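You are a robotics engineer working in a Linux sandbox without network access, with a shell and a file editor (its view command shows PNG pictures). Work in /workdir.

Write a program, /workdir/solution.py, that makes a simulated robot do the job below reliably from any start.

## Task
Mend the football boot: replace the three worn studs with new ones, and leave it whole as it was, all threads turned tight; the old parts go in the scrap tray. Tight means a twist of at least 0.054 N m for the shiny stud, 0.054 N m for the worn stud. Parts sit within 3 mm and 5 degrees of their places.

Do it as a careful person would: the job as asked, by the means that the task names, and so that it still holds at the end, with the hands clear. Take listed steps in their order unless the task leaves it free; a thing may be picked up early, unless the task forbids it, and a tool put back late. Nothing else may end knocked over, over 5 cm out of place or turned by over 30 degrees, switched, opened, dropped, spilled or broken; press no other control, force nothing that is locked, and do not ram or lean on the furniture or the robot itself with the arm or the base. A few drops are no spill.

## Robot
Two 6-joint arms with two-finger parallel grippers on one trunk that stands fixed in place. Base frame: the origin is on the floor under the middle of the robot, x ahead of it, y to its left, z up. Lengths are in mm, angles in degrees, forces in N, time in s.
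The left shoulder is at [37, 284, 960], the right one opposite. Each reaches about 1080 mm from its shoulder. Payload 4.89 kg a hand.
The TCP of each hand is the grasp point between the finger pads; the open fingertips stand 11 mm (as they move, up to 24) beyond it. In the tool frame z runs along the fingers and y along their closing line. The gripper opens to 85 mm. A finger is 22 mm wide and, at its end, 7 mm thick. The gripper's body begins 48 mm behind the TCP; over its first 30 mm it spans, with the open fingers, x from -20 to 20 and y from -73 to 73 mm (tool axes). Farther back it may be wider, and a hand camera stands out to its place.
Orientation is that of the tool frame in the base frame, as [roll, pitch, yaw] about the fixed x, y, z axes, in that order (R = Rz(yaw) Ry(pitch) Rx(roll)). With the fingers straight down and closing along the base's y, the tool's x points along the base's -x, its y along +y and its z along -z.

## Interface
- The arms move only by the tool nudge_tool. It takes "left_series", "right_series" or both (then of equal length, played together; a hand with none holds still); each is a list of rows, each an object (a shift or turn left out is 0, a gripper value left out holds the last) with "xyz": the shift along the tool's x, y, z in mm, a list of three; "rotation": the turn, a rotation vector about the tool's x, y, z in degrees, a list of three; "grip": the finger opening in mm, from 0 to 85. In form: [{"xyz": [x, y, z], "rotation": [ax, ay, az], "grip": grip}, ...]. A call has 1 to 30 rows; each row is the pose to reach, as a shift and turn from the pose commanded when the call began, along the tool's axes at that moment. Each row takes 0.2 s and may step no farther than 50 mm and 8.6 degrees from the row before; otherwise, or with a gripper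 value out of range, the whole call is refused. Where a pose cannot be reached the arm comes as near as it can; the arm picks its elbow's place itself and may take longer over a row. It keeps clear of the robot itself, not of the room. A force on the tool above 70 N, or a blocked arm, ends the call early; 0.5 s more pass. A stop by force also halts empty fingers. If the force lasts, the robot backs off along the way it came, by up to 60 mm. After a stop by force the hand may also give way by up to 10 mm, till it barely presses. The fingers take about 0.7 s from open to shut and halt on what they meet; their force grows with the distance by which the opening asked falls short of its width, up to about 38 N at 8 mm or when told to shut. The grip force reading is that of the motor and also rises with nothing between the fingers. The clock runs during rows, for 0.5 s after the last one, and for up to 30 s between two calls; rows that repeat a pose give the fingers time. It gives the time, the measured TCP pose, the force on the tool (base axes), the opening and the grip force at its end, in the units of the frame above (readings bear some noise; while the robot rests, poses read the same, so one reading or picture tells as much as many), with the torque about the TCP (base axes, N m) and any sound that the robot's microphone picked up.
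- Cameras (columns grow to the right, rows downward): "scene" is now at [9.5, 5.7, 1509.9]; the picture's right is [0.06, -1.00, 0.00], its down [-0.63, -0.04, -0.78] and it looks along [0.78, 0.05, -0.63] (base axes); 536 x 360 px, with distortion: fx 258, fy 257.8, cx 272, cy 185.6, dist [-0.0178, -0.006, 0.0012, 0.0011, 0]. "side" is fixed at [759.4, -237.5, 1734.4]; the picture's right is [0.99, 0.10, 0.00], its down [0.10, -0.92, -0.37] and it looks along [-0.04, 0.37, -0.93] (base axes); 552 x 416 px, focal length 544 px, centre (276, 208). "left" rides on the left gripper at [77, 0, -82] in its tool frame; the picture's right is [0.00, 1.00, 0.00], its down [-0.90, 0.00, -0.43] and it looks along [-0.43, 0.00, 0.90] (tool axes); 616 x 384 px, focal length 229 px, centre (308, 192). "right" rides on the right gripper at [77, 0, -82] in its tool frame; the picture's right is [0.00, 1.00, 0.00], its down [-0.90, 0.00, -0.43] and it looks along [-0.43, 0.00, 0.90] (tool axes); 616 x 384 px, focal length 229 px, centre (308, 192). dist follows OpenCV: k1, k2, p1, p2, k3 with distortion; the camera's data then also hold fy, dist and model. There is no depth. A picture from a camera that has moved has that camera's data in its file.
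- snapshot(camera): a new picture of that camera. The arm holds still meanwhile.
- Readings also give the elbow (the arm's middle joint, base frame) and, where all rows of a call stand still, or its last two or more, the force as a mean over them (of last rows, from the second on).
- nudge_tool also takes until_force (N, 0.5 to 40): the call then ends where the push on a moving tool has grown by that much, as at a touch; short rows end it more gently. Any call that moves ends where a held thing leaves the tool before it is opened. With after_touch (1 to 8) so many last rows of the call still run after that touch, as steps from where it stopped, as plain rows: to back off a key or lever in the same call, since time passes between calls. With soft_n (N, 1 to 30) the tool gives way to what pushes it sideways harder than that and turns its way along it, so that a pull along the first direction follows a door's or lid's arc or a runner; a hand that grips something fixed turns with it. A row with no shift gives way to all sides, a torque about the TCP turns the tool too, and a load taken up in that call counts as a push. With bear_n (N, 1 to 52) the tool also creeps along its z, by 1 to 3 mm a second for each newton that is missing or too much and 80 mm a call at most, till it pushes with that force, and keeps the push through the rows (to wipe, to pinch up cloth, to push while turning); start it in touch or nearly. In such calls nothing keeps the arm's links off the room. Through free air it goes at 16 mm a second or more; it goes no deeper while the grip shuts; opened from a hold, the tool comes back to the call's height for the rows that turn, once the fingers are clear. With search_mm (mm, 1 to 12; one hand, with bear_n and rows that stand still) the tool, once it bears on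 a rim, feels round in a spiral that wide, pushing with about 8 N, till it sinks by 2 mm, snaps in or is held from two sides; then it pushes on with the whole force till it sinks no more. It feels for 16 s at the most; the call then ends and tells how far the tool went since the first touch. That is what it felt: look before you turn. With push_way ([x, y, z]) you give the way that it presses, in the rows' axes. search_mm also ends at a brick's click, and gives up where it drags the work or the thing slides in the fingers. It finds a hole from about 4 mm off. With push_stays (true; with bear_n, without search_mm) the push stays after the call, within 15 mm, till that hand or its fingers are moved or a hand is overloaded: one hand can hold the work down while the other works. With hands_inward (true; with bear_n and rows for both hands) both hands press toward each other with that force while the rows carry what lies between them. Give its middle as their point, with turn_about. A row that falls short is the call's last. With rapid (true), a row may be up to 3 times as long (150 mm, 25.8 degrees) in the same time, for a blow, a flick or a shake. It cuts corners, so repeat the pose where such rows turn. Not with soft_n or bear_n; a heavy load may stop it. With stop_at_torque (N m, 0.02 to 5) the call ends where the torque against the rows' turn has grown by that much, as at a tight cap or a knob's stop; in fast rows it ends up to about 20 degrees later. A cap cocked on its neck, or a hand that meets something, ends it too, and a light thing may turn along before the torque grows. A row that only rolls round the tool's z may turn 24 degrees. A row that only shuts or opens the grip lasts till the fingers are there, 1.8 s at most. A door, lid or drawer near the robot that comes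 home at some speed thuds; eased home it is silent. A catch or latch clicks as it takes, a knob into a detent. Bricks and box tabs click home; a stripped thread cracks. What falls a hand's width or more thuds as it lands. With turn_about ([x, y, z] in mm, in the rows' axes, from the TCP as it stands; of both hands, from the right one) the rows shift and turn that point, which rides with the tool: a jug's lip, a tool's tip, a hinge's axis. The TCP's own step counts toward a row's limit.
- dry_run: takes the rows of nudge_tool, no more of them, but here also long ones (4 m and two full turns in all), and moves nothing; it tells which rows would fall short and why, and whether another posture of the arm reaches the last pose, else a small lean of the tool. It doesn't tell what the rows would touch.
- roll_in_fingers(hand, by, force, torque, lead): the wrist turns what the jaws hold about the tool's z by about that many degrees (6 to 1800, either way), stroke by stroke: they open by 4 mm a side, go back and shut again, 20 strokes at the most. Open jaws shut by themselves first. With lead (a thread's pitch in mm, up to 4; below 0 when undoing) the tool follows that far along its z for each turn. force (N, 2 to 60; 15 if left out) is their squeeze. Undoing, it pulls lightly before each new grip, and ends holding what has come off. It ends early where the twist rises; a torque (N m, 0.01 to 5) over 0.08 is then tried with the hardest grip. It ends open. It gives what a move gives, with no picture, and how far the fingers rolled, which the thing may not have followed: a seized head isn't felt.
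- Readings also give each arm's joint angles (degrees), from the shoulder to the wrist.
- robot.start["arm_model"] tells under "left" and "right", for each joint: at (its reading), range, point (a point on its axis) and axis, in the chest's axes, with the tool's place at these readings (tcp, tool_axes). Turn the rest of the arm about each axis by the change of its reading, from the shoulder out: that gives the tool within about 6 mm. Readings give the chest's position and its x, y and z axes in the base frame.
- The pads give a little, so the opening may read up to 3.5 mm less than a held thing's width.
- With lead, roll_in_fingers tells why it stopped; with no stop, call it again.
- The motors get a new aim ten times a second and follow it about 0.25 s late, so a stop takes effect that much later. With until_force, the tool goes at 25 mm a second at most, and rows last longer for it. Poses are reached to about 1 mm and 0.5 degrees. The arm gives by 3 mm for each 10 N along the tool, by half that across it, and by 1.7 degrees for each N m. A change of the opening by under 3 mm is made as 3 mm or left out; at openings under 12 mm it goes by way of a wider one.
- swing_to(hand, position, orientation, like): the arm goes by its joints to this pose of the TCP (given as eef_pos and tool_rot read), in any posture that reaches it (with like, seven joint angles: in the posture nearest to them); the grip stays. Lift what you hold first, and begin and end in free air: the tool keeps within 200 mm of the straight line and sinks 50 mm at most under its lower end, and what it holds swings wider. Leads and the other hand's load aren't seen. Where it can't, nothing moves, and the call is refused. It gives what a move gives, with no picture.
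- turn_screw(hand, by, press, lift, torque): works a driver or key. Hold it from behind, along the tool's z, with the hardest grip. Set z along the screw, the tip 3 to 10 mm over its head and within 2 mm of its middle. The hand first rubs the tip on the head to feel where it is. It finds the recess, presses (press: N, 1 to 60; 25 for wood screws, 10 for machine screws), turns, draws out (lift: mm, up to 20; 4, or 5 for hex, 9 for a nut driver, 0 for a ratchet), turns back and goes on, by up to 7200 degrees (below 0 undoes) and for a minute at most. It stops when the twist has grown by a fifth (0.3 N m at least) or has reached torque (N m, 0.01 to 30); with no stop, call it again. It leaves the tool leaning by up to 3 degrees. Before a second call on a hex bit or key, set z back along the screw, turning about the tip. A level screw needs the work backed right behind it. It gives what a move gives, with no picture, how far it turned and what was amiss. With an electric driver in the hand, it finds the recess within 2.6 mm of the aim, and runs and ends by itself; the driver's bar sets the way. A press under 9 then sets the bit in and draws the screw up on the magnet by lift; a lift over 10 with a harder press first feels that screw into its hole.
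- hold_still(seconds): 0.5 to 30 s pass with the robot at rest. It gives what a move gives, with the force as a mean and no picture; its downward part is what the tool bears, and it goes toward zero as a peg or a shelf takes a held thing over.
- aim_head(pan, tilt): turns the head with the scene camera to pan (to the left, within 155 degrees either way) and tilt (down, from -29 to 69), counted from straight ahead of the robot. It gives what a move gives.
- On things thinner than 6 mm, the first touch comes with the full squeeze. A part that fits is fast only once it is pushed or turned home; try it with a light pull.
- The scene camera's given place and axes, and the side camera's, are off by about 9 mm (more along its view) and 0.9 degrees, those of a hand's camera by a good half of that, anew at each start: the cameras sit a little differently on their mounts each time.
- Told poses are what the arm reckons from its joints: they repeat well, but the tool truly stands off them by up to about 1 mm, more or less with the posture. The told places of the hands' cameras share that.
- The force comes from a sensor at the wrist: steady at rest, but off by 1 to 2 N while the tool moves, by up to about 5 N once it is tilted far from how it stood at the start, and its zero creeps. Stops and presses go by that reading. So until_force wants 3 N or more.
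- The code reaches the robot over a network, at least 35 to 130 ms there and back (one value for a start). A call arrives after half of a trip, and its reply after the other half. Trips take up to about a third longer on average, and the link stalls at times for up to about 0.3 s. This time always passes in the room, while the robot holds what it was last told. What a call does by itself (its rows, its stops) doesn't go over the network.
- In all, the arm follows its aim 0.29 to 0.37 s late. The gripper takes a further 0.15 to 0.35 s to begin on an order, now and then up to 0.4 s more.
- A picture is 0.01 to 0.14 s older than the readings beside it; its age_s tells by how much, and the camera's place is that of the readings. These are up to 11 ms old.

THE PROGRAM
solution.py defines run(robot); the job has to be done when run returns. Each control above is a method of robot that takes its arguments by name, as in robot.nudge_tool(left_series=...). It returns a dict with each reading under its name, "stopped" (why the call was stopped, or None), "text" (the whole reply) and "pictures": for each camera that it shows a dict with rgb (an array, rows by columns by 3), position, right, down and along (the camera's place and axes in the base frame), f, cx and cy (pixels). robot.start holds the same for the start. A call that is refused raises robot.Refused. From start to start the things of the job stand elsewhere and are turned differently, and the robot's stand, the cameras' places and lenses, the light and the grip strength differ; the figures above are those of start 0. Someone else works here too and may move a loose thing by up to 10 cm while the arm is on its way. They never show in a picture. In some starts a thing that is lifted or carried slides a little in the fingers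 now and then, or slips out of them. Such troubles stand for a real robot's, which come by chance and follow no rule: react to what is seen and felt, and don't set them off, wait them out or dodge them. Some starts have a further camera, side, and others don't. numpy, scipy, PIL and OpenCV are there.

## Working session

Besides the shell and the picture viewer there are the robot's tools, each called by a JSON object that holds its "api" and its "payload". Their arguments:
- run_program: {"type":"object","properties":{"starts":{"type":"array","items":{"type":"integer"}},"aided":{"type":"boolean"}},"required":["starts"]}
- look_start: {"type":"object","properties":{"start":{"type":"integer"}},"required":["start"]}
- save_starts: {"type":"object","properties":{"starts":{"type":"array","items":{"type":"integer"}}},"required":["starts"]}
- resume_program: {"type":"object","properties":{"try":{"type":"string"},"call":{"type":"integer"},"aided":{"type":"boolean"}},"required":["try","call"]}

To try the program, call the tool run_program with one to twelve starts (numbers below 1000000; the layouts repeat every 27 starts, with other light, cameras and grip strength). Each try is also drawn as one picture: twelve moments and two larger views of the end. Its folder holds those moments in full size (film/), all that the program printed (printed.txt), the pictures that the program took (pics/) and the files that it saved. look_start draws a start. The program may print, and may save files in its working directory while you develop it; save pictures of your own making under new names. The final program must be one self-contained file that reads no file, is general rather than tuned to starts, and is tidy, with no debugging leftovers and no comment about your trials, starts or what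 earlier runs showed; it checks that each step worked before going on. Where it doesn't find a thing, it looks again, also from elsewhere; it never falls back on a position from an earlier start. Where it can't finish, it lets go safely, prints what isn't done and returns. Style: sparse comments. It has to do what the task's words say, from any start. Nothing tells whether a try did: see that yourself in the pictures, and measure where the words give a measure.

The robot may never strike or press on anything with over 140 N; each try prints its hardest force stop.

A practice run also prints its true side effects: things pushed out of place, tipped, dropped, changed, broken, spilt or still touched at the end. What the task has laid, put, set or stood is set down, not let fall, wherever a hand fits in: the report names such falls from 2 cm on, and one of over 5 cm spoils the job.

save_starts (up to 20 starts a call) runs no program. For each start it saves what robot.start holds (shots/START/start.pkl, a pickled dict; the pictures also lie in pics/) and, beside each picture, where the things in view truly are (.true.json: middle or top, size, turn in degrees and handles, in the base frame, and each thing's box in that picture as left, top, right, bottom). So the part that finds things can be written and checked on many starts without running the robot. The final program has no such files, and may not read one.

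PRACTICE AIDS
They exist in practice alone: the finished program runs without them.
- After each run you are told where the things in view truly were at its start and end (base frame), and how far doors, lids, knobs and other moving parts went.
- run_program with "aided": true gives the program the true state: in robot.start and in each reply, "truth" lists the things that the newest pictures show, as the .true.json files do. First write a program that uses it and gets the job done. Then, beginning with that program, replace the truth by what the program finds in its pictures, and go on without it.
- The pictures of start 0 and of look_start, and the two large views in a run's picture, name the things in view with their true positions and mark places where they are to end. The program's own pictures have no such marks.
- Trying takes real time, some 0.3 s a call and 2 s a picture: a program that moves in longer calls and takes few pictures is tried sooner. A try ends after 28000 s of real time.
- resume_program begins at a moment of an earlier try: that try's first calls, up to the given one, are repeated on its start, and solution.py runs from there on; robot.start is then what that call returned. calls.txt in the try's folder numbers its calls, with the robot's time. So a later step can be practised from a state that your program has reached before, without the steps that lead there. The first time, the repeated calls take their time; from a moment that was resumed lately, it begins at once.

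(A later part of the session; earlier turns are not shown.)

```bash
cd /workdir && wc -l src/*.py dev/*.py && cat src/a_core.py
```

```text
   313 src/a_core.py
   208 src/b_fit.py
    71 src/c_calib.py
   335 src/d_scene.py
   227 src/e_plan.py
   125 src/f_turn.py
   506 src/g_job.py
    44 dev/base.py
     8 dev/build.py
    16 dev/cam.py
    17 dev/crops.py
    13 dev/data.py
    24 dev/e1.py
    17 dev/e2.py
    25 dev/e3.py
    23 dev/e4.py
    55 dev/e5.py
    29 dev/e6.py
    20 dev/e7.py
    24 dev/e8.py
    23 dev/handfig.py
    16 dev/handfig2.py
    74 dev/hook.py
    25 dev/hooks.py
    62 dev/lib.py
    16 dev/m2.py
    10 dev/ml.py
    17 dev/mont.py
    16 dev/summ.py
    15 dev/t1.py
     9 dev/t_b.py
    11 dev/t_c.py
    13 dev/t_cal.py
    14 dev/t_crop2.py
    29 dev/t_dim.py
    17 dev/t_fing.py
     8 dev/t_g.py
    12 dev/t_h.py
    11 dev/t_list.py
    29 dev/t_p.py
    17 dev/t_pad.py
    16 dev/t_plan.py
    20 dev/t_rect.py
    12 dev/t_sc.py
    16 dev/t_st.py
    15 dev/t_st2.py
    15 dev/t_st3.py
    23 dev/t_v.py
  2661 total
"""Replaces the worn studs of a football boot that stands, sole up, on its last."""
import copy
import functools
import itertools

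import cv2
import numpy as np
from scipy.optimize import least_squares
from scipy.spatial.transform import Rotation

UP = np.array([0.0, 0.0, 1.0])
WORN_STUDS = 3
FLATS, HEXAGON, THREAD, PITCH = 16.0, 9.7, 4.8, 0.8     # a stud: across flats, lengths, thread pitch
HOME = 360 * THREAD / PITCH                             # degrees from the thread's start to its end


class Trouble(Exception):
    """A step did not work."""


# ---------------------------------------------------------------- geometry

def turn(axis, degrees):
    return Rotation.from_rotvec(np.asarray(degrees, float)[..., None] * axis, degrees=True).as_matrix()


def unit(v):
    return v / np.linalg.norm(v, axis=-1, keepdims=True)


def heading(degrees):
    angle = np.radians(degrees)
    return np.stack([np.cos(angle), np.sin(angle), np.zeros_like(angle)], -1)


def bearing(v):
    return np.degrees(np.arctan2(v[..., 1], v[..., 0]))


def dot(a, b):
    return np.sum(a * b, -1)


def length(v):
    return np.linalg.norm(v, axis=-1)


def grid(*ranges):
    return np.array(list(itertools.product(*ranges)), float)


def angle_between(Ra, Rb):
    return np.degrees(np.arccos(np.clip((np.sum(Ra * Rb, (-2, -1)) - 1) / 2, -1, 1)))


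def between(a, b):
    return np.degrees(np.arccos(np.clip(dot(a, b), -1, 1)))


class Thing:
    """A shape at a place."""

    def __init__(self, shape, place, axes, score=0.0):
        self.shape, self.place, self.axes, self.score = shape, place, axes, score

    def at(self, local):
        return self.place + np.asarray(local, float) @ self.axes.T

    def seen_from(self, p, R):
        return Thing(self.shape, (self.place - p) @ R, R.T @ self.axes, self.score)

    def carried_by(self, p, R):
        return Thing(self.shape, p + R @ self.place, R @ self.axes, self.score)


# ---------------------------------------------------------------- the hand

def hand_axes(yaw, pitch=0.0, roll=0.0):
    """Fingers down, the camera on the side opposite to heading(yaw); pitch tips the fingers toward that heading."""
    return turn(UP, yaw) @ turn([0, 1, 0], -pitch) @ turn([1, 0, 0], roll) @ np.diag([-1.0, 1.0, -1.0])


def fingertip(opening):
    """How far the fingertips stand beyond the TCP; they move on an arc."""
    return float(np.sqrt(57.5 ** 2 - (opening / 2 - 5.7) ** 2) - 33.0)


def finger_boxes(opening, margin=0.0):
    """The fingers and the gripper's body as boxes (x, y, z spans) in the tool's frame."""
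    tip, half = fingertip(opening), opening / 2
    boxes = [((-18, 18), (-40, 40), (-92, -48))]
    for x, y, z in (((-11, 11), (half, half + 6.5), (tip - 38, tip)),
                    ((-7, 7), (half + 6.5, half + 11.5), (tip - 38, tip - 7)),
                    ((-13, 13), (half, half + 28), (tip - 52, tip - 40)),
                    ((-17, 17), (half - 4, min(half + 36, 73)), (-62, tip - 52)),
                    ((-17, 17), (half - 4, min(half + 50, 73)), (-92, -62))):
        boxes += [(x, y, z), (x, (-y[1], -y[0]), z)]
    return np.array(boxes, float) + [-margin, margin]


@functools.lru_cache(None)
def hand_balls(opening, spacing):
    """The whole hand, with its camera, as places in the tool's frame and their radii."""
    points = []
    for box in [*finger_boxes(opening), ((-54, -32), (-18, 18), (-120, -80))]:
        steps = (spacing, 2 * spacing, 1.5 * spacing) if box[2][1] > 0 else (max(2 * spacing, 20),) * 3
        points.append(grid(*(np.linspace(a, b, int(np.ceil((b - a) / step)) + 1) for (a, b), step in zip(box, steps))))
    balls = [(*point, 0) for point in np.vstack(points)]
    balls += [(x, y, z, 3) for x, z in ((60, -86), (80, -77), (88, -90), (95, -103), (75, -113)) for y in (-18, 0, 18)]
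    balls += [(45, 0, -117, 13), (60, 0, -112, 13)] + [(0, 0, z, 38) for z in range(-100, -241, -20)]
    return np.array(balls, np.float32)


# ---------------------------------------------------------------- arms

class Arm:
    """One arm: its kinematics, and the pose that it was last told."""

    def __init__(self, robot, side):
        self.robot, self.side = robot, side
        model = robot.start["arm_model"][side]
        joint, axis = np.array(model["point"]), np.array(model["axis"])
        self.base = joint[0] + robot.start["chest position"]
        across = axis[1]
        in_plane = lambda v: np.linalg.norm(v - across * (v @ across))
        self.upper, self.fore = in_plane(joint[3] - joint[1]), in_plane(joint[4] - joint[3])
        self.offset = (joint[5] - joint[0]) @ across
        tool_z = np.array(model["tool_axes"][2])
        self.hand = (model["tcp"] - joint[5]) @ tool_z
        self.link = abs((joint[6] - joint[5]) @ axis[5])
        self.roll_limit = model["range"][6][1]
        self.lens = np.zeros(6)
        self.calibrated = self.parked = False
        self.held, self.overview = None, []
        self.read(robot.start)
        self.grip = self.width
        self.sync()

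    def read(self, reply):
        self.reply = reply
        self.at = np.array(reply[self.side + "_eef_pos"], float)
        self.axes = Rotation.from_euler("xyz", reply[self.side + "_tool_rot"], degrees=True).as_matrix()
        self.force = np.array(reply[self.side + "_contact_force"], float)
        self.torque = np.array(reply[self.side + "_wrist_torque"], float)
        self.width = reply[self.side + "_width"]

    def sync(self):
        self.p, self.R = self.at.copy(), self.axes.copy()

    def posture(self, p, R):
        """Angles (swing, pitch, side, roll), the spare reach in mm, and places along the wrist and forearm."""
        z = R[..., 2]
        wrist = p - self.hand * z
        d = wrist - self.base
        swing = bearing(d) - np.degrees(np.arcsin(np.clip(self.offset / length(d[..., :2]), -1, 1)))
        out, across = heading(swing), heading(swing + 90)
        pitch = np.arctan2(dot(z, out), -z[..., 2])
        link = np.cos(pitch)[..., None] * out + np.sin(pitch)[..., None] * UP
        roll = np.arctan2(dot(link, R[..., 1]), -dot(link, R[..., 0]))
        bend = wrist - self.link * link
        inner = bend - self.offset * across
        span = length(inner - self.base)
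        rise = np.arccos(np.clip((span ** 2 + self.fore ** 2 - self.upper ** 2) / (2 * span * self.fore), -1, 1))[..., None]
        back = unit(self.base - inner)
        forearm = np.cos(rise) * back + np.sin(rise) * np.cross(across, back)
        places = [wrist, (wrist + bend) / 2, bend, (bend + inner) / 2] + [inner + forearm * far for far in range(0, 241, 60)]
        angles = np.stack([swing, *np.degrees([pitch, np.arcsin(np.clip(dot(z, across), -1, 1)), roll])], -1)
        return angles, self.upper + self.fore - span, np.stack(places, -2)

    def reaches(self, p, R, spare=12.0):
        angles, left, _ = self.posture(p, R)
        pitch, side, roll = angles[..., 1], np.abs(angles[..., 2]), np.abs(angles[..., 3])
        return (left > spare) & (side < 68) & (pitch > -45) & (pitch < 95) & (roll < self.roll_limit - 4)

    def line(self, start, goal, step=40.0, swing=7.5):
        """Places and axes along a straight line, turning the way that the wrist's joints allow."""
        a, b = self.posture(*start)[0], self.posture(*goal)[0]
        count = int(length(goal[0] - start[0]) / step) + 1
        while True:
            share = np.linspace(0, 1, count + 1)[:, None]
            q = (a + (b - a) * share).T
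            axes = hand_axes(*q[:3]) @ turn(UP, q[3])
            worst = angle_between(axes[1:], axes[:-1]).max()
            if worst <= swing:
                return (start[0] + (goal[0] - start[0]) * share)[1:], axes[1:]
            count = max(count + 1, int(count * worst / swing))

    def go(self, p, R=None, step=40.0, **options):
        return self.play(list(zip(*self.line((self.p, self.R), (p, self.R if R is None else R), step))), **options)

    def play(self, poses, **options):
        """Runs (place, axes[, opening]) rows; returns why they stopped, or None."""
        for first in range(0, len(poses), 30):
            part, rows = poses[first:first + 30], []
            for pose in part:
                row = {"xyz": (self.R.T @ (pose[0] - self.p)).tolist(),
                       "rotation": Rotation.from_matrix(self.R.T @ pose[1]).as_rotvec(degrees=True).tolist()}
                if len(pose) > 2:
                    row["grip"] = self.grip = float(pose[2])
                rows.append(row)
            self.read(self.robot.nudge_tool(**{self.side + "_series": rows}, **options))
            if self.reply["stopped"]:
                self.sync()
                return self.reply["stopped"]
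            self.p, self.R = part[-1][0].copy(), part[-1][1].copy()
        return None

    def settle(self, p, R):
        """Takes out what is left between the pose wanted and the pose read; the hand must be free of contact."""
        for _ in range(3):
            self.sync()
            if length(p - self.at) < 0.3 and angle_between(R, self.axes) < 0.3:
                break
            self.go(p, R)
        self.p, self.R = p.copy(), R.copy()

    def touch(self, path, R):
        """Follows a path till something is felt; tells whether it was."""
        return self.play([(p, R) for p in path], until_force=4) is not None

        return self.play([(self.p, self.R, opening)])

    def rest(self, seconds=0.6):
        self.read(self.robot.hold_still(seconds=seconds))
        return self.force

    def look(self):
        return View(self.robot.snapshot(camera=self.side)["pictures"][self.side], self)


# ---------------------------------------------------------------- cameras

class View:
    """A picture with its camera; a hand's camera is corrected by its arm's calibration."""

    def __init__(self, picture, arm=None):
        self.rgb, self.arm = picture["rgb"], arm
        self.told_place = np.array(picture["position"], float)
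        told = np.array([picture["right"], picture["down"], picture["along"]], float).T
        self.told_axes = Rotation.from_matrix(told).as_matrix()
        self.focal = np.array([picture["f"], picture.get("fy", picture["f"])])
        self.centre = np.array([picture["cx"], picture["cy"]]) - 0.5
        self.dist = picture.get("dist")
        self.maps = {}
        self.aim(arm.lens if arm else np.zeros(6))
        if arm:
            self.tool, self.opening = (arm.at.copy(), arm.axes.copy()), arm.width

    def aim(self, lens):
        self.maps.pop("open", None)
        self.place = self.told_place + self.told_axes @ lens[:3]
        self.axes = self.told_axes @ Rotation.from_rotvec(lens[3:], degrees=True).as_matrix()

    def pixels(self, points):
        local = (points - self.place) @ self.axes
        return local[..., :2] / np.maximum(local[..., 2:], 1e-3) * self.focal + self.centre

    def rays(self, pixels):
        flat = (np.asarray(pixels, float) - self.centre) / self.focal
        if self.dist is not None:
            flat = cv2.undistortPoints(flat.reshape(-1, 1, 2), np.eye(3), np.array(self.dist, float)).reshape(flat.shape)
        return unit(np.concatenate([flat, np.ones_like(flat[..., :1])], -1) @ self.axes.T)

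    def on_plane(self, pixels, z):
        rays = self.rays(pixels)
        return self.place + rays * ((z - self.place[2]) / np.minimum(rays[..., 2:], -1e-3))

    def shows(self, point, margin=10):
        """Whether a point lies well inside the part of the picture that the fingers leave free."""
        x, y = np.rint(self.pixels(point)).astype(int)
        rows, columns = self.rgb.shape[:2]
        return ((point - self.place) @ self.axes[:, 2] > 40 and 14 <= x < columns - 14 and 14 <= y < rows - 14
                and self.open_area()[y - margin:y + margin + 1, x - margin:x + margin + 1].all())

    def open_area(self):
        """Marks the pixels that the hand's own fingers leave free."""
        if "open" not in self.maps:
            free = np.ones(self.rgb.shape[:2], np.uint8)
            for box in finger_boxes(self.opening, 3.0) if self.arm else ():
                corners = self.tool[0] + grid(*box) @ self.tool[1].T
                cv2.fillConvexPoly(free, cv2.convexHull(np.clip(self.pixels(corners), -3000, 3000).astype(np.int32)), 0)
            self.maps["open"] = free > 0
        return self.maps["open"]

    def likeness(self, shiny):
        """From -1 to 1: how much each pixel looks like bright steel, or else like a worn stud's dark brown."""
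        name = "steel" if shiny else "brown"
        if name not in self.maps:
            rgb = cv2.GaussianBlur(self.rgb.astype(np.float32), (0, 0), 0.6)
            spread, (red, green, blue) = np.ptp(rgb, axis=2), cv2.split(rgb + 1)
            white = np.clip(rgb.min(2) - spread / 2, 0, 255)
            if shiny:
                signs = [(0.28 - spread / (rgb.max(2) + 5)) / 0.12,
                         np.maximum(white - cv2.medianBlur(white.astype(np.uint8), 61), 0) / 35]
            else:
                signs = [(0.75 - blue / red) / 0.15, (green / red - 0.45) / 0.12, (135 - red) / 25]
            self.maps[name] = np.clip(np.min(signs, 0), -1, 1)
        return self.maps[name]

    def edges(self, blur):
        if blur not in self.maps:
            self.maps[blur] = cv2.GaussianBlur(self.edges(0), (0, 0), blur) if blur else edge_field(self.rgb)
        return self.maps[blur]


def edge_field(rgb):
    """Per pixel, the strength of the colour edge, as a vector at twice the angle of its normal."""
    shade = cv2.GaussianBlur(np.sqrt(rgb.astype(np.float32) / 255), (0, 0), 0.5)
    dx, dy = (cv2.Scharr(shade, -1, a, 1 - a) / 32 for a in (1, 0))
    xx, yy, xy = (cv2.transform(a * b, np.ones((1, 3))) for a, b in ((dx, dx), (dy, dy), (dx, dy)))
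    nearby = cv2.GaussianBlur(xx + yy, (0, 0), 1.3) + 0.02 ** 2
    return np.dstack([(xx - yy) / nearby, 2 * xy / nearby])
```

```bash
cd /workdir && cat src/b_fit.py
```

```text
# ---------------------------------------------------------------- fitting shapes to pictures

class Shape:
    """Short pieces of a thing's edges: place, direction times length, and the normals of the two faces that meet."""

    def __init__(self, pieces, hider=None):
        self.pieces, self.hider = pieces, hider
        self.place, self.run, self.left, self.right = (np.array([p[k] for p in pieces], np.float32) for k in range(4))
        self.smooth = np.array([p[4] for p in pieces])

    def match(self, views, places, axes, blur=0):
        """How well the edges show in the views, for each of the poses."""
        places, axes = places.astype(np.float32), np.broadcast_to(axes, (len(places), 3, 3)).astype(np.float32)
        found = total = 0.0
        for view in views:
            turned = (view.axes.T @ axes).astype(np.float32)
            at = self.place @ turned.transpose(0, 2, 1) + ((places - view.place) @ view.axes).astype(np.float32)[:, None]
            run = self.run @ turned.transpose(0, 2, 1)
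            eye = np.einsum("nij,ni->nj", axes, view.place - places).astype(np.float32)
            a, b = (eye @ face.T > np.sum(face * self.place, 1) for face in (self.left, self.right))
            shown = np.where(self.smooth, a ^ b, a | b)
            if self.hider:
                shown &= ~self.hider(self.place, eye)
            depth = np.maximum(at[..., 2], 1.0)
            x, y = at[..., 0] / depth, at[..., 1] / depth
            dx, dy = run[..., 0] - x * run[..., 2], run[..., 1] - y * run[..., 2]
            size = np.hypot(dx, dy) + 1e-6
            focal, centre = view.focal.astype(np.float32), view.centre.astype(np.float32)
            edge = cv2.remap(view.edges(blur), x * focal[0] + centre[0], y * focal[1] + centre[1], cv2.INTER_LINEAR)
            weight = shown * size / depth
            found = found + np.sum(weight * (edge[..., 0] * (dy * dy - dx * dx) - edge[..., 1] * 2 * dx * dy) / size ** 2, 1)
            total = total + weight.sum(1)
        return found / np.maximum(total, 1e-6)

    def search(self, views, places, axes, blur):
        """The best of many places."""
        return places[self.match(views, places, axes, blur).argmax()]

    def fit(self, views, place, axes, spread, blurs=(1.5, 0.7, 0.7, 0, 0, 0), count=160, settle=None, frame=np.eye(3)):
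        """Climbs from a pose; spread holds the steps along the frame's axes (mm) and about them (degrees)."""
        dice, spread = np.random.default_rng(0), np.array(spread, float)
        for blur in blurs:
            steps = dice.normal(size=(count, 6)) * spread
            steps[0] = 0
            places, turned = place + steps[:, :3] @ frame.T, turn(steps[:, 3:] @ frame.T, 1) @ axes
            scores = self.match(views, settle(places, turned) if settle else places, turned, blur)
            best = steps[np.argsort(-scores)[:count // 16]]
            step = (best.mean(0) + best[0]) / 2
            place, axes = place + frame @ step[:3], turn(frame @ step[3:], 1) @ axes
            spread = np.clip(best.std(0) * 1.2, spread * 0.5, spread)
        if settle:
            place = settle(place[None], axes[None])[0]
        return Thing(self, place, axes, float(self.match(views, place[None], axes)[0]))


class Group(Shape):
    """Things that keep their places among each other; each is matched in the views that show it."""

    def __init__(self, members):
        self.members = members

    def match(self, views, places, axes, blur=0):
        return np.mean([thing.shape.match(near, places + axes @ thing.place, axes @ thing.axes, blur)
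                        for thing, near in self.members], 0)


def segment(a, b, left, right, count, smooth=False):
    a, b = np.array(a, float), np.array(b, float)
    return [(a + (b - a) * (k + 0.5) / count, (b - a) / count, left, right, smooth) for k in range(count)]


def prism(low, high, count, smooth=False, rims=(True, True)):
    """The edges of a body between two outlines whose corners run anticlockwise."""
    low, high = np.array(low, float), np.array(high, float)
    faces = unit(np.cross(np.roll(low, -1, 0) - low, high - low))
    pieces = []
    for k in range(len(low)):
        pieces += segment(low[k], high[k], faces[k - 1], faces[k], count[0], smooth)
        for ring, end, drawn in zip((low, high), (-UP, UP), rims):
            if drawn:
                pieces += segment(ring[k], ring[(k + 1) % len(ring)], faces[k], end, count[1])
    return pieces


def ring(radius, z, corners, first=0.0):
    return [radius * heading(first + 360 * k / corners) + z * UP for k in range(corners)]


def oblong(long, wide, z):
    return [(a * long / 2, b * wide / 2, z) for a, b in ((1, 1), (-1, 1), (-1, -1), (1, -1))]


class StudShape(Shape):
    """The origin is the middle of the hexagon's underside; z points to the tip, a flat faces x."""

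    def __init__(self, tip_radius, height, shiny):
        hexagon = [ring(FLATS / np.sqrt(3), z, 6, 30) for z in (0, HEXAGON)]
        cone = ring(7.6, HEXAGON, 16), ring(tip_radius, height, 16)
        thread = [ring(2.3, z, 8) for z in (-THREAD, 0)]
        super().__init__(prism(*hexagon, (3, 3)) + prism(*cone, (3, 1), True, (False, True))
                         + prism(*thread, (2, 1), True, (True, False)), self.hidden)
        self.height, self.shiny = height, shiny
        self.parts = np.vstack([*hexagon, cone[1]]), np.vstack(thread)
        self.hull = np.vstack([self.parts[0], thread[0]])
        self.middle = np.array([0.0, 0.0, 0.42 * height])
        faces = [(8 * heading(a) + side * heading(a + 90) + z * UP, heading(a), 22.0)
                 for a, side, z in grid(range(0, 360, 60), (-2.4, 2.4), (2.3, 7.4))]
        faces += [((7.6 + (tip_radius - 7.6) * share) * heading(a) + (HEXAGON + (height - HEXAGON) * share) * UP,
                   unit((height - HEXAGON) * heading(a) + (7.6 - tip_radius) * UP), 1.8 * (height - HEXAGON))
                  for a, share in grid(range(0, 360, 30), (0.25, 0.75))]
        faces += [(place, way, area) for radius, z, way, area in ((0.65 * tip_radius, height, UP, tip_radius ** 2 / 2),
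                                                                  (6.0, 0, -UP, 34.0)) for place in ring(radius, z, 6)]
        self.patches = [np.array(column, np.float32) for column in zip(*faces)]

    def match(self, views, places, axes, blur=0):
        """Adds the faces' colour to the edges; of a shiny stud those faces count that mirror the room above."""
        at, normal = (np.broadcast_to(part @ np.swapaxes(axes, -1, -2), (len(places), *part.shape)) for part in self.patches[:2])
        colour = 0.0
        for view in views:
            sight = unit(view.place - places)[:, None]
            facing = dot(normal, sight)
            counts = np.clip((2 * facing * normal[..., 2] - sight[..., 2]) / 0.4, 0, 1) if self.shiny else 0.7
            pixels = view.pixels(places[:, None] + at).astype(np.float32)
            like = cv2.remap(view.likeness(self.shiny), pixels, None, cv2.INTER_LINEAR)
            colour = colour + (np.maximum(facing, 0) * counts * like) @ self.patches[2]
        return super().match(views, places, axes, blur) + 0.3 * colour / len(views) / 200

    def hidden(self, points, eye):
        out = np.zeros((len(eye), len(points)), bool)
        for z, radius in ((0, 8.2), (HEXAGON, 7.4), ((HEXAGON + self.height) / 2, 6.3)):
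            share = (z - points[:, 2]) / (eye[:, 2:] - points[:, 2] + 1e-3)
            x, y = (points[:, k] + share * (eye[:, k:k + 1] - points[:, k]) for k in (0, 1))
            out |= (share > 1e-3) & (share < 1) & (x * x + y * y < radius ** 2)
        return out


NEW, WORN = StudShape(5.9, 18.8, True), StudShape(7.0, 12.2, False)


def box_shape(size):
    return Shape(prism(oblong(*size[:2], 0), oblong(*size), (1, 16)))


def views_of(views, point, most):
    """The nearest views that show a point."""
    return sorted((v for v in views if v.shows(point)), key=lambda v: length(v.place - point))[:most]


def fit_standing_stud(views, rough, shape):
    place = shape.search(views, rough + grid(range(-6, 7, 2), range(-6, 7, 2), range(-8, 9, 2)), np.eye(3), 0.7)
    return max((shape.fit(views, place, turn(UP, spin), [1, 1, 1, 0, 0, 10]) for spin in (0, 30)), key=lambda f: f.score)


def fit_loose_stud(views, spot, shape, thorough=True):
    """The likeliest pose of a stud on the level of a spot: lying, in a hole, on an end, or leaning."""
    def resting(middles, axes):
        places = middles - axes @ shape.middle
        places[:, 2] = middles[:, 2] - (axes[:, 2] @ shape.hull.T).min(1)
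        return places

    every = range(0, 360, 20)
    kinds = [(grid(every, [90], [0]), resting, 0, 3), (grid([0], [0], [0, 20, 40]), None, 0, 1),
             (grid([0], [0, 180], [0, 20, 40]), resting, 0, 2), (grid(every, [40], [0]), resting, 3, 1),
             (grid(every, [70, 108, 124], [0, 30]), resting, 6, 4)]
    shifts, fits = grid(range(-6, 7, 2), range(-6, 7, 2), [0]), []
    for angles, settle, tipping, tries in kinds if thorough else kinds[:4]:
        yaw, tilt, spin = angles.T
        axes = np.repeat(turn(UP, yaw) @ turn([0, 1, 0], tilt) @ turn(UP, spin), len(shifts), 0)
        middles = spot + np.tile(shifts, (len(angles), 1))
        scores = shape.match(views, settle(middles, axes) if settle else middles, axes, 0.7).reshape(len(angles), -1)
        for k in np.argsort(-scores.max(1))[:tries if thorough else 1]:
            first = k * len(shifts) + scores[k].argmax()
            fit = shape.fit(views, middles[first], axes[first], [0.9, 0.9, 0.4, tipping, tipping, 8],
                            (0.7, 0.7, 0, 0, 0, 0), 240 if tipping else 96, settle)
            fit.score -= 0.04 if tipping else 0
            fits.append(fit)
    best = max(fits, key=lambda f: f.score)
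    best.score = min(best.score, 1.7 * Shape.match(shape, views, best.place[None], best.axes)[0])
    return best


def fit_held_stud(view, held, twists):
    """The pose of a stud between the pads, in the tool's frame; the pads may have twisted it as they shut."""
    (tcp, tool), shape = view.tool, held.shape
    guess, across = held.carried_by(tcp, tool), tool[:, 1]

    def spans(places, axes):
        along = ((places - tcp) @ across)[:, None] + (across @ axes) @ shape.hull.T
        return along.min(1), along.max(1)

    def centred(places, axes):
        return places - np.mean(spans(places, axes), 0)[:, None] * across

    fits, middle = [], guess.at(shape.middle)
    shifts = grid(range(-6, 7, 2), [0], range(-6, 7, 2)) @ tool.T
    sight = unit(middle - view.place)
    shifts = shifts[np.abs(shifts @ sight) < 1.5]
    for twist, tip, spin in grid(twists, (-12, 0, 12), (0, 30)):
        axes = turn(tool[:, 2], twist) @ turn(across, tip) @ guess.axes @ turn(UP, spin)
        place = shape.search([view], centred(middle - axes @ shape.middle + shifts, np.tile(axes, (len(shifts), 1, 1))), axes, 1.5)
        fit = shape.fit([view], place, axes, [0.8, 0, 0.8, 3, 4, 4], count=128, settle=centred, frame=tool)
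        misfit = np.ptp(spans(fit.place[None], fit.axes[None])) - view.opening
        fits.append((fit.score - 0.03 * abs(misfit) - abs(tip) / 600, fit))
    best = max(fits, key=lambda pair: pair[0])[1]
    best.place = best.place - 0.5 * sight * ((best.at(shape.middle) - middle) @ sight)
    return best.seen_from(tcp, tool)
```

```bash
cd /workdir && cat src/d_scene.py
```

```text
# ---------------------------------------------------------------- the bench

def tinted(rgb, name):
    low, high = {"sole": ((4, 110, 90), (13, 255, 255)), "sole from afar": ((5, 150, 100), (12, 255, 255)),
                 "tray": ((-8, 130, 30), (3, 255, 255)), "mat": ((100, 65, 30), (120, 255, 255)),
                 "rack": ((14, 85, 90), (26, 200, 255))}[name]
    hsv = cv2.cvtColor(rgb, cv2.COLOR_RGB2HSV).astype(int)
    hsv[..., 0] -= 180 * (hsv[..., 0] > 160)
    return np.all((hsv >= low) & (hsv <= high), -1)


def disc(radius):
    return cv2.getStructuringElement(cv2.MORPH_ELLIPSE, (2 * radius + 1,) * 2)


def outlines(mask, opening=1, closing=3):
    """The outlines of a mask's patches, the largest first."""
    mask = cv2.morphologyEx(mask.astype(np.uint8), cv2.MORPH_OPEN, disc(opening))
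    mask = cv2.morphologyEx(mask, cv2.MORPH_CLOSE, disc(closing))
    found = cv2.findContours(mask, cv2.RETR_EXTERNAL, cv2.CHAIN_APPROX_NONE)[0]
    return [c[:, 0] for c in sorted(found, key=cv2.contourArea, reverse=True) if len(c) > 12]


def peaks(values, spacing, least):
    """The (x, y) cells of the local maxima, the highest first."""
    found = np.argwhere((values == cv2.dilate(values, disc(spacing))) & (values > least))
    return found[np.argsort(-values[tuple(found.T)])][:, ::-1]


def best_apart(studs, gap):
    """Of fits that lie close together, keeps the best."""
    studs = sorted(studs, key=lambda stud: -stud.score)
    middles = [stud.at(stud.shape.middle) for stud in studs]
    return [stud for k, stud in enumerate(studs) if all(length(middles[k] - other) > gap for other in middles[:k])]


class Socket:
    """A threaded hole in the sole. Its state is "worn", "empty", "started" or "sound"."""

    def __init__(self, stud):
        self.place, self.flat = stud.place, bearing(stud.axes[:, 0])
        self.state = "worn" if stud.shape is WORN else "sound"
        self.mended = self.state == "worn"
        self.turns_in = HOME

    def rise(self):
        return max(THREAD - self.turns_in * PITCH / 360, 0.0)

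    def stud(self):
        return Thing(WORN if self.state == "worn" else NEW, self.place + self.rise() * UP, turn(UP, self.flat))


class Bench:
    """What stands on the table, as a plan in millimetre cells, and how much room it leaves."""
    CELLS = 700
    SIZES = {"plate": (220, 120, 15), "rack": (140, 50, 20), "tray": (120, 90, 25)}
    BOSS, TRAY_FLOOR, LAST = 4.0, 4.0, 160.0

    def __init__(self, middle):
        self.corner = np.round(middle[:2]) - self.CELLS / 2
        self.boss, self.mat = middle[2], middle[2] - self.LAST
        self.blocks, self.boxes = {}, {}
        self.sole = self.mat_area = None
        self.sockets, self.loose, self.tried = [], [], []

    def plan(self, view, image, z, cell=1):
        """An image of a view laid onto the level plane at z."""
        lens = np.array([[view.focal[0], 0, view.centre[0]], [0, view.focal[1], view.centre[1]], [0, 0, 1]])
        to_view = lens @ view.axes.T @ np.column_stack([[cell, 0, 0], [0, cell, 0], np.r_[self.corner, z] - view.place])
        count = self.CELLS // cell
        laid = cv2.warpPerspective(image, to_view, (count, count), flags=cv2.INTER_LINEAR | cv2.WARP_INVERSE_MAP)
        laid[np.add.outer(to_view[2, 1] * np.arange(count), to_view[2, 0] * np.arange(count)) + to_view[2, 2] < 20] = 0
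        return laid

    def unhidden(self, view, z):
        """The pixels in which neither the fingers nor the boot hide the level z."""
        free = view.open_area().astype(np.uint8) * 255
        if self.sole is not None and z < self.boss - 30:
            boot = np.vstack([self.sole[::8] + UP * rise for rise in (15, -75)])
            boot = boot[(boot - view.place) @ view.axes[:, 2] > 10]
            if len(boot):
                cv2.fillConvexPoly(free, cv2.convexHull(view.pixels(boot).astype(np.int32)), 0)
        return free

    def seeing(self, views, point, most):
        return [v for v in views_of(views, point, len(views))
                if self.unhidden(v, point[2])[tuple(np.rint(v.pixels(point)).astype(int)[::-1])]][:most]

    def mosaic(self, views, z):
        """The level z from above, as the median of the views, and how many of them see each cell."""
        seen = np.array([self.plan(v, self.unhidden(v, z), z) == 255 for v in views])
        stack = np.array([self.plan(v, v.rgb, z) for v in views])
        stack[~seen] = 255
        count = seen.sum(0)
        return np.take_along_axis(np.sort(stack, 0), (np.maximum(count - 1, 0) // 2)[None, ..., None], 0)[0], count

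    # -- room

    def cells(self, points):
        return np.clip(np.rint(points[..., :2] - self.corner).astype(np.int32), 0, self.CELLS - 1)

    def area(self, shapes):
        mask = np.zeros((self.CELLS,) * 2, np.uint8)
        for points in shapes:
            cv2.fillPoly(mask, [np.rint((np.asarray(points)[:, :2] - self.corner) * 8).astype(np.int32)], 1, shift=3)
        return mask

    def block(self, name, mask, top):
        """Enters something solid that reaches from the table up to a height."""
        self.blocks.pop(name, None)
        if mask.any():
            outside, inside = (cv2.distanceTransform(m.astype(np.uint8), cv2.DIST_L2, 5) for m in (mask == 0, mask > 0))
            self.blocks[name] = (np.minimum(outside, 999) - np.clip(inside - 1, 0, 999), np.float32(top))

    def room(self, points, skip=()):
        """How far points are from the nearest solid thing, up to 60 mm; the table is not counted."""
        cells, heights = self.cells(points).reshape(-1, 2), points[..., 2].astype(np.float32).ravel()
        index, least = cells[:, 1] * self.CELLS + cells[:, 0], np.full(len(heights), 60, np.float32)
        for name, (distance, top) in self.blocks.items():
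            if name not in skip:
                low = np.flatnonzero(heights < top + 60)
                beside, above = distance.ravel()[index[low]], heights[low] - top
                apart = np.where((beside > 0) & (above > 0), np.sqrt(beside ** 2 + above ** 2), np.maximum(beside, above))
                least[low] = np.minimum(least[low], apart)
        return least.reshape(points.shape[:-1])

    def footprint(self, name):
        return self.area([self.boxes[name].at(oblong(*self.SIZES[name]))] if name in self.boxes else [])

    def enter(self, without=None):
        """Enters all that is known as blocks, but for the stud or socket that is to be worked on."""
        for name, size in self.SIZES.items():
            mask = self.footprint(name)
            self.block(name, mask - cv2.erode(mask, disc(7)) if name == "tray" else mask, self.mat + size[2])
        self.block("boot", self.area([self.sole]), self.boss - self.BOSS)
        others = [s for s in self.sockets if s is not without]
        self.block("bosses", self.area([s.place + ring(10.5, 0, 12) for s in others]), self.boss)
        for state, top in (("worn", WORN.height), ("sound", NEW.height), ("started", NEW.height + THREAD)):
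            self.block(state, self.area([s.place + ring(9.3, 0, 12) for s in others if s.state == state]), self.boss + top)
        self.blocks = {name: block for name, block in self.blocks.items() if not name.startswith("loose")}
        for k, stud in enumerate(s for s in self.loose if s is not without):
            parts = [stud.at(part).astype(np.float32) for part in stud.shape.parts]
            self.block("loose %d" % k, self.area([cv2.convexHull(part[:, :2].copy())[:, 0] for part in parts]), np.vstack(parts)[:, 2].max())

    def supports(self):
        """The levels on which a stud may lie, by name, each with its area."""
        levels = {name: (self.mat + rise, cv2.erode(self.footprint(name), disc(rim)) > 0) for name, rise, rim in
                  (("plate", self.SIZES["plate"][2], 1), ("rack", self.SIZES["rack"][2], 1), ("tray", self.TRAY_FLOOR, 8))}
        taken = sum(self.footprint(name) for name in self.SIZES) + (self.blocks.get("clutter", [1])[0] <= 0)
        around = cv2.distanceTransform(1 - self.mat_area, cv2.DIST_L2, 5) < 110
        levels["table"] = (self.mat, around & (cv2.dilate(taken.astype(np.uint8), disc(4)) == 0))
        studs = self.area([s.place + ring(15, 0, 12) for s in self.sockets if s.state != "empty"])
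        levels["boot"] = (self.boss - self.BOSS, self.area([self.sole]) > studs)
        return levels

    # -- the boot

    def find_sole(self, views):
        """Takes the height at which the views agree best on the sole's outline."""
        masks = []
        for v in views:
            orange = tinted(cv2.blur(v.rgb, (3, 3)), "sole")
            masks.append(np.dstack([orange & v.open_area(), ~orange & v.open_area()]).astype(np.float32))

        def discord(z):
            votes = sum(self.plan(v, m, z, 3) for v, m in zip(views, masks))
            return np.sum(votes[..., 0] * votes[..., 1]) / max(np.sum(votes[..., 0] ** 2), 1)

        z = self.boss - self.BOSS
        if not self.sockets:
            z = min(z + np.arange(-90, 91, 10.0), key=discord)
            z = min(z + np.arange(-8, 9, 2.0), key=discord) + 3
        self.boss = z + self.BOSS
        picture, count = self.mosaic(views, z)
        for outline in outlines(tinted(picture, "sole") & (count >= 2), 2, 12):
            wide, long = sorted(cv2.minAreaRect(outline)[1])
            if 200 < long < 340 and 70 < wide < 130:
                return np.column_stack([outline + self.corner, np.full(len(outline), z)])
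        raise Trouble("the boot is not to be seen")

    def boot_frame(self, sole=None):
        """The middle of the sole, and axes whose x runs along it."""
        sole = self.sole if sole is None else sole
        m = cv2.moments(sole[:, :2].astype(np.float32))
        yaw = np.degrees(np.arctan2(2 * m["mu11"], m["mu20"] - m["mu02"]) / 2)
        return np.array([m["m10"] / m["m00"], m["m01"] / m["m00"], self.boss]), turn(UP, yaw)

    def find_sockets(self, views):
        self.sole = self.find_sole(views)
        inside, found = cv2.erode(self.area([self.sole]), disc(7)), []
        for shape in (NEW, WORN):
            z = self.boss + shape.height - 1
            seen = [self.plan(v, self.unhidden(v, z), z) == 255 for v in views]
            like = sum(self.plan(v, np.maximum(v.likeness(shape.shiny), 0), z) * free for v, free in zip(views, seen))
            like = cv2.GaussianBlur(like / (np.sum(seen, 0) + 0.5), (0, 0), 3.0)
            for x, y in peaks((like - cv2.GaussianBlur(like, (0, 0), 8.0)) * inside, 10, 0.1)[:10]:
                rough = np.r_[self.corner + (x, y), self.boss]
                near = views_of(views, rough, 8)
                found += [fit_standing_stud(near, rough, shape)] if len(near) > 1 else []
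        studs = best_apart([stud for stud in found if stud.score > 0.55], 20)
        if sum(stud.shape is WORN for stud in studs) != WORN_STUDS:
            raise Trouble("the worn studs are not all to be seen")
        self.sockets = [Socket(stud) for stud in studs]
        self.boss = float(np.median([s.place[2] for s in self.sockets]))
        self.sole[:, 2] = self.boss - self.BOSS
        for socket in self.sockets:
            socket.place[2] = self.boss

    def shift_boot(self, old, new, turned):
        self.sole = new + (self.sole - old) @ turned.T
        for socket in self.sockets:
            socket.place, socket.flat = new + turned @ (socket.place - old), socket.flat + bearing(turned[:, 0])
        self.boxes["plate"] = self.boxes["plate"].seen_from(old, np.eye(3)).carried_by(new, turned)

    def track_boot(self, views, about, reach=4):
        """Follows a small shift of the boot by the studs that stand in it."""
        studs = [s.stud() for s in self.sockets if s.state in ("worn", "sound")]
        members = [(stud.seen_from(about, np.eye(3)), views_of(views, stud.at(stud.shape.middle), 3)) for stud in studs]
        group = Group([member for member in members if member[1]])
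        if len(group.members) < 2:
            raise Trouble("too little of the boot is in view")
        place = group.search(views, about + grid(*[range(-reach, reach + 1, 2)] * 2, [0]), np.eye(3), 1.5)
        fit = group.fit(views, place, np.eye(3), [0.8, 0.8, 0, 0, 0, reach / 8], count=96)
        print("   track %d %.2f" % (len(group.members), fit.score), (fit.place - about)[:2].round(1), round(bearing(fit.axes[:, 0]), 1))  #D
        if fit.score < 0.35:
            raise Trouble("the boot is not where it was")
        self.shift_boot(about, fit.place, fit.axes)

    def find_boot_again(self, views):
        (old, old_axes), (new, new_axes) = self.boot_frame(), self.boot_frame(self.find_sole(views))
        yaw = (bearing(new_axes[:, 0]) - bearing(old_axes[:, 0]) + 90) % 180 - 90
        if length(new - old) > 6 or abs(yaw) > 3:
            self.shift_boot(old, new, turn(UP, yaw))
        self.track_boot(views, self.boot_frame()[0], 10)

    def find_plate(self, views):
        """Finds the base plate of the last, and by it the height of the mat."""
        middle, axes = self.boot_frame()
        shape, near = box_shape(self.SIZES["plate"]), views_of(views, middle - self.LAST * UP, 10)
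        places = middle + grid(range(-45, 46, 3), range(-6, 7, 3), range(-200, -119, 3)) @ axes.T
        self.boxes["plate"] = shape.fit(near, shape.search(near, places, axes, 1.5), axes, [2, 2, 2, 0, 0, 1.2], count=240)
        self.mat = self.boxes["plate"].place[2]

    # -- the things around it

    def find_box(self, views, name):
        size, fits = self.SIZES[name], []
        picture, count = self.mosaic(views, self.mat + size[2] - 2)
        for outline in outlines(tinted(picture, name) & (count > 0), 2, 3):
            middle, sides, yaw = cv2.minAreaRect(outline)
            misfit = np.abs(np.sort(sides)[::-1] - size[:2]).max()
            box = Thing(box_shape(size), np.r_[self.corner + middle, self.mat], turn(UP, yaw + 90 * (sides[0] < sides[1])))
            if misfit < 16 and name == "rack":
                near = self.seeing(views, box.place + size[2] * UP, 6)
                if len(near) > 1:
                    fits.append(box.shape.fit(near, box.place, box.axes, [2, 2, 1.5, 0, 0, 1.5], count=240))
            elif misfit < 16:
                box.score = 1 - misfit / 40
                fits.append(box)
        best = max((f for f in fits if f.score > 0.6), key=lambda f: f.score, default=None)
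        if best:
            self.boxes[name] = best
        return best

    def box_stays(self, views, name):
        """Whether the box's colour is still where the box was, as far as the views show that place."""
        picture, count = self.mosaic(views, self.mat + self.SIZES[name][2] - 1)
        mask = self.footprint(name)
        if name == "tray":
            mask -= cv2.erode(mask, disc(12))
        inner = (mask > 0) & (cv2.erode(self.footprint(name), disc(4)) > 0) & (count > 0)
        print("   stays", name, inner.sum(), round(tinted(picture, name)[inner].mean(), 2) if inner.any() else "")  #D
        return inner.sum() < 500 or tinted(picture, name)[inner].mean() > 0.8

    def find_clutter(self, views):
        """Whatever is neither mat nor table counts as 45 mm high at its edge, and twice that farther in."""
        picture, count = self.mosaic(views, self.mat)
        patches = [o for o in outlines(tinted(picture, "mat") & (count > 0), 2, 3) if cv2.contourArea(o) > 8000]
        if not patches:
            raise Trouble("the mat is not to be seen")
        self.mat_area = self.area([cv2.convexHull(np.vstack(patches))[:, 0] + self.corner])
        known = self.mat_area | cv2.dilate(self.footprint("tray") | self.footprint("rack"), disc(6))
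        beyond = (cv2.dilate(known, disc(4)) == 0) & (count > 0)
        shade = np.log(cv2.blur(picture, (3, 3)) + 8.0)
        shade -= np.median(shade[beyond & (cv2.dilate(self.mat_area, disc(25)) > 0)], 0)
        other = beyond & ((np.ptp(shade, axis=2) > 0.3) | (shade.mean(2) < -0.9))
        clutter = self.area([o + self.corner for o in outlines(other, 3, 5) if cv2.contourArea(o) > 700])
        self.block("clutter", clutter, self.mat + 45)
        self.block("tall clutter", cv2.erode(clutter, disc(24)), self.mat + 90)

    def stud_spots(self, views, place, radius):
        """Places, the likeliest first, around which the views show a ring of edges of a stud's size."""
        y, x = np.mgrid[-15:16, -15:16]
        far, around = np.hypot(x, y), np.arctan2(y, x)
        arcs = [np.exp(-((far - 8.3) / 2.0) ** 2 / 2 + 6 * np.cos(around - k * np.pi / 4)) for k in range(8)]
        spots, near = [], self.area([place + ring(radius, 0, 24)]) > 0
        for name, (z, area) in self.supports().items():
            if not (area & near).any() or (name == "boot") != (place[2] > self.boss - 50):
                continue
            total = count = 0.0
            for view in views:
                seen = cv2.erode(self.plan(view, self.unhidden(view, z), z + 9), disc(3)) == 255
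                total, count = total + edge_field(self.plan(view, view.rgb, z + 9)) * seen[..., None], count + seen
            edges = (total / (count[..., None] + 0.7)).astype(np.float32)
            sectors = np.sort([sum(cv2.filter2D(edges[..., k], -1, arc * wave(2 * around) / arc.sum())
                                   for k, wave in enumerate((np.cos, np.sin))) for arc in arcs], 0)
            value = sectors[1:5].mean(0) * (area & near)
            spots += [(value[y, x], np.r_[self.corner + (x, y), z], name) for x, y in peaks(value, 9, 0.04)]
        return [spot[1:] for spot in sorted(spots, key=lambda spot: -spot[0])]

    def loose_stud(self, views, spot, support, shapes):
        near = self.seeing(views, spot + 8 * UP, 5)
        if len(near) < 2 or max(fit_loose_stud(near, spot, shape, False).score for shape in shapes) < 0.33:
            return None
        stud = max((fit_loose_stud(near, spot, shape) for shape in shapes), key=lambda f: f.score)
        return self.lying(stud, support, spot[2]) if stud.score > 0.42 else None

    def lying(self, stud, support, level):
        stud.support, stud.level, stud.middle = support, level, stud.at(stud.shape.middle)
        stud.tries = sum(length(stud.middle - place) < 20 for place in self.tried)
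        return stud

    def find_loose(self, views, place, radius, shapes):
        """Renews what is known of the loose studs around a place."""
        found = []
        for spot, support in self.stud_spots(views, place, radius)[:int(radius / 10) + 2]:
            if all(length(spot + 8 * UP - stud.middle) > 13 or stud.score < 0.6 for stud in found):
                found += filter(None, [self.loose_stud(views, spot, support, shapes)])
        kept = [stud for stud in self.loose if length(stud.middle - place) > radius - 10]
        found = best_apart(found, 13)
        self.loose = found + [stud for stud in kept if all(length(stud.middle - other.middle) > 13 for other in found)]
        print("   loose", *("%s %s %s t%.0f %.2f;" % ("new" if s.shape is NEW else "worn", s.support, s.middle.round(1), between(s.axes[:, 2], UP), s.score) for s in found))  #D
        return found
```

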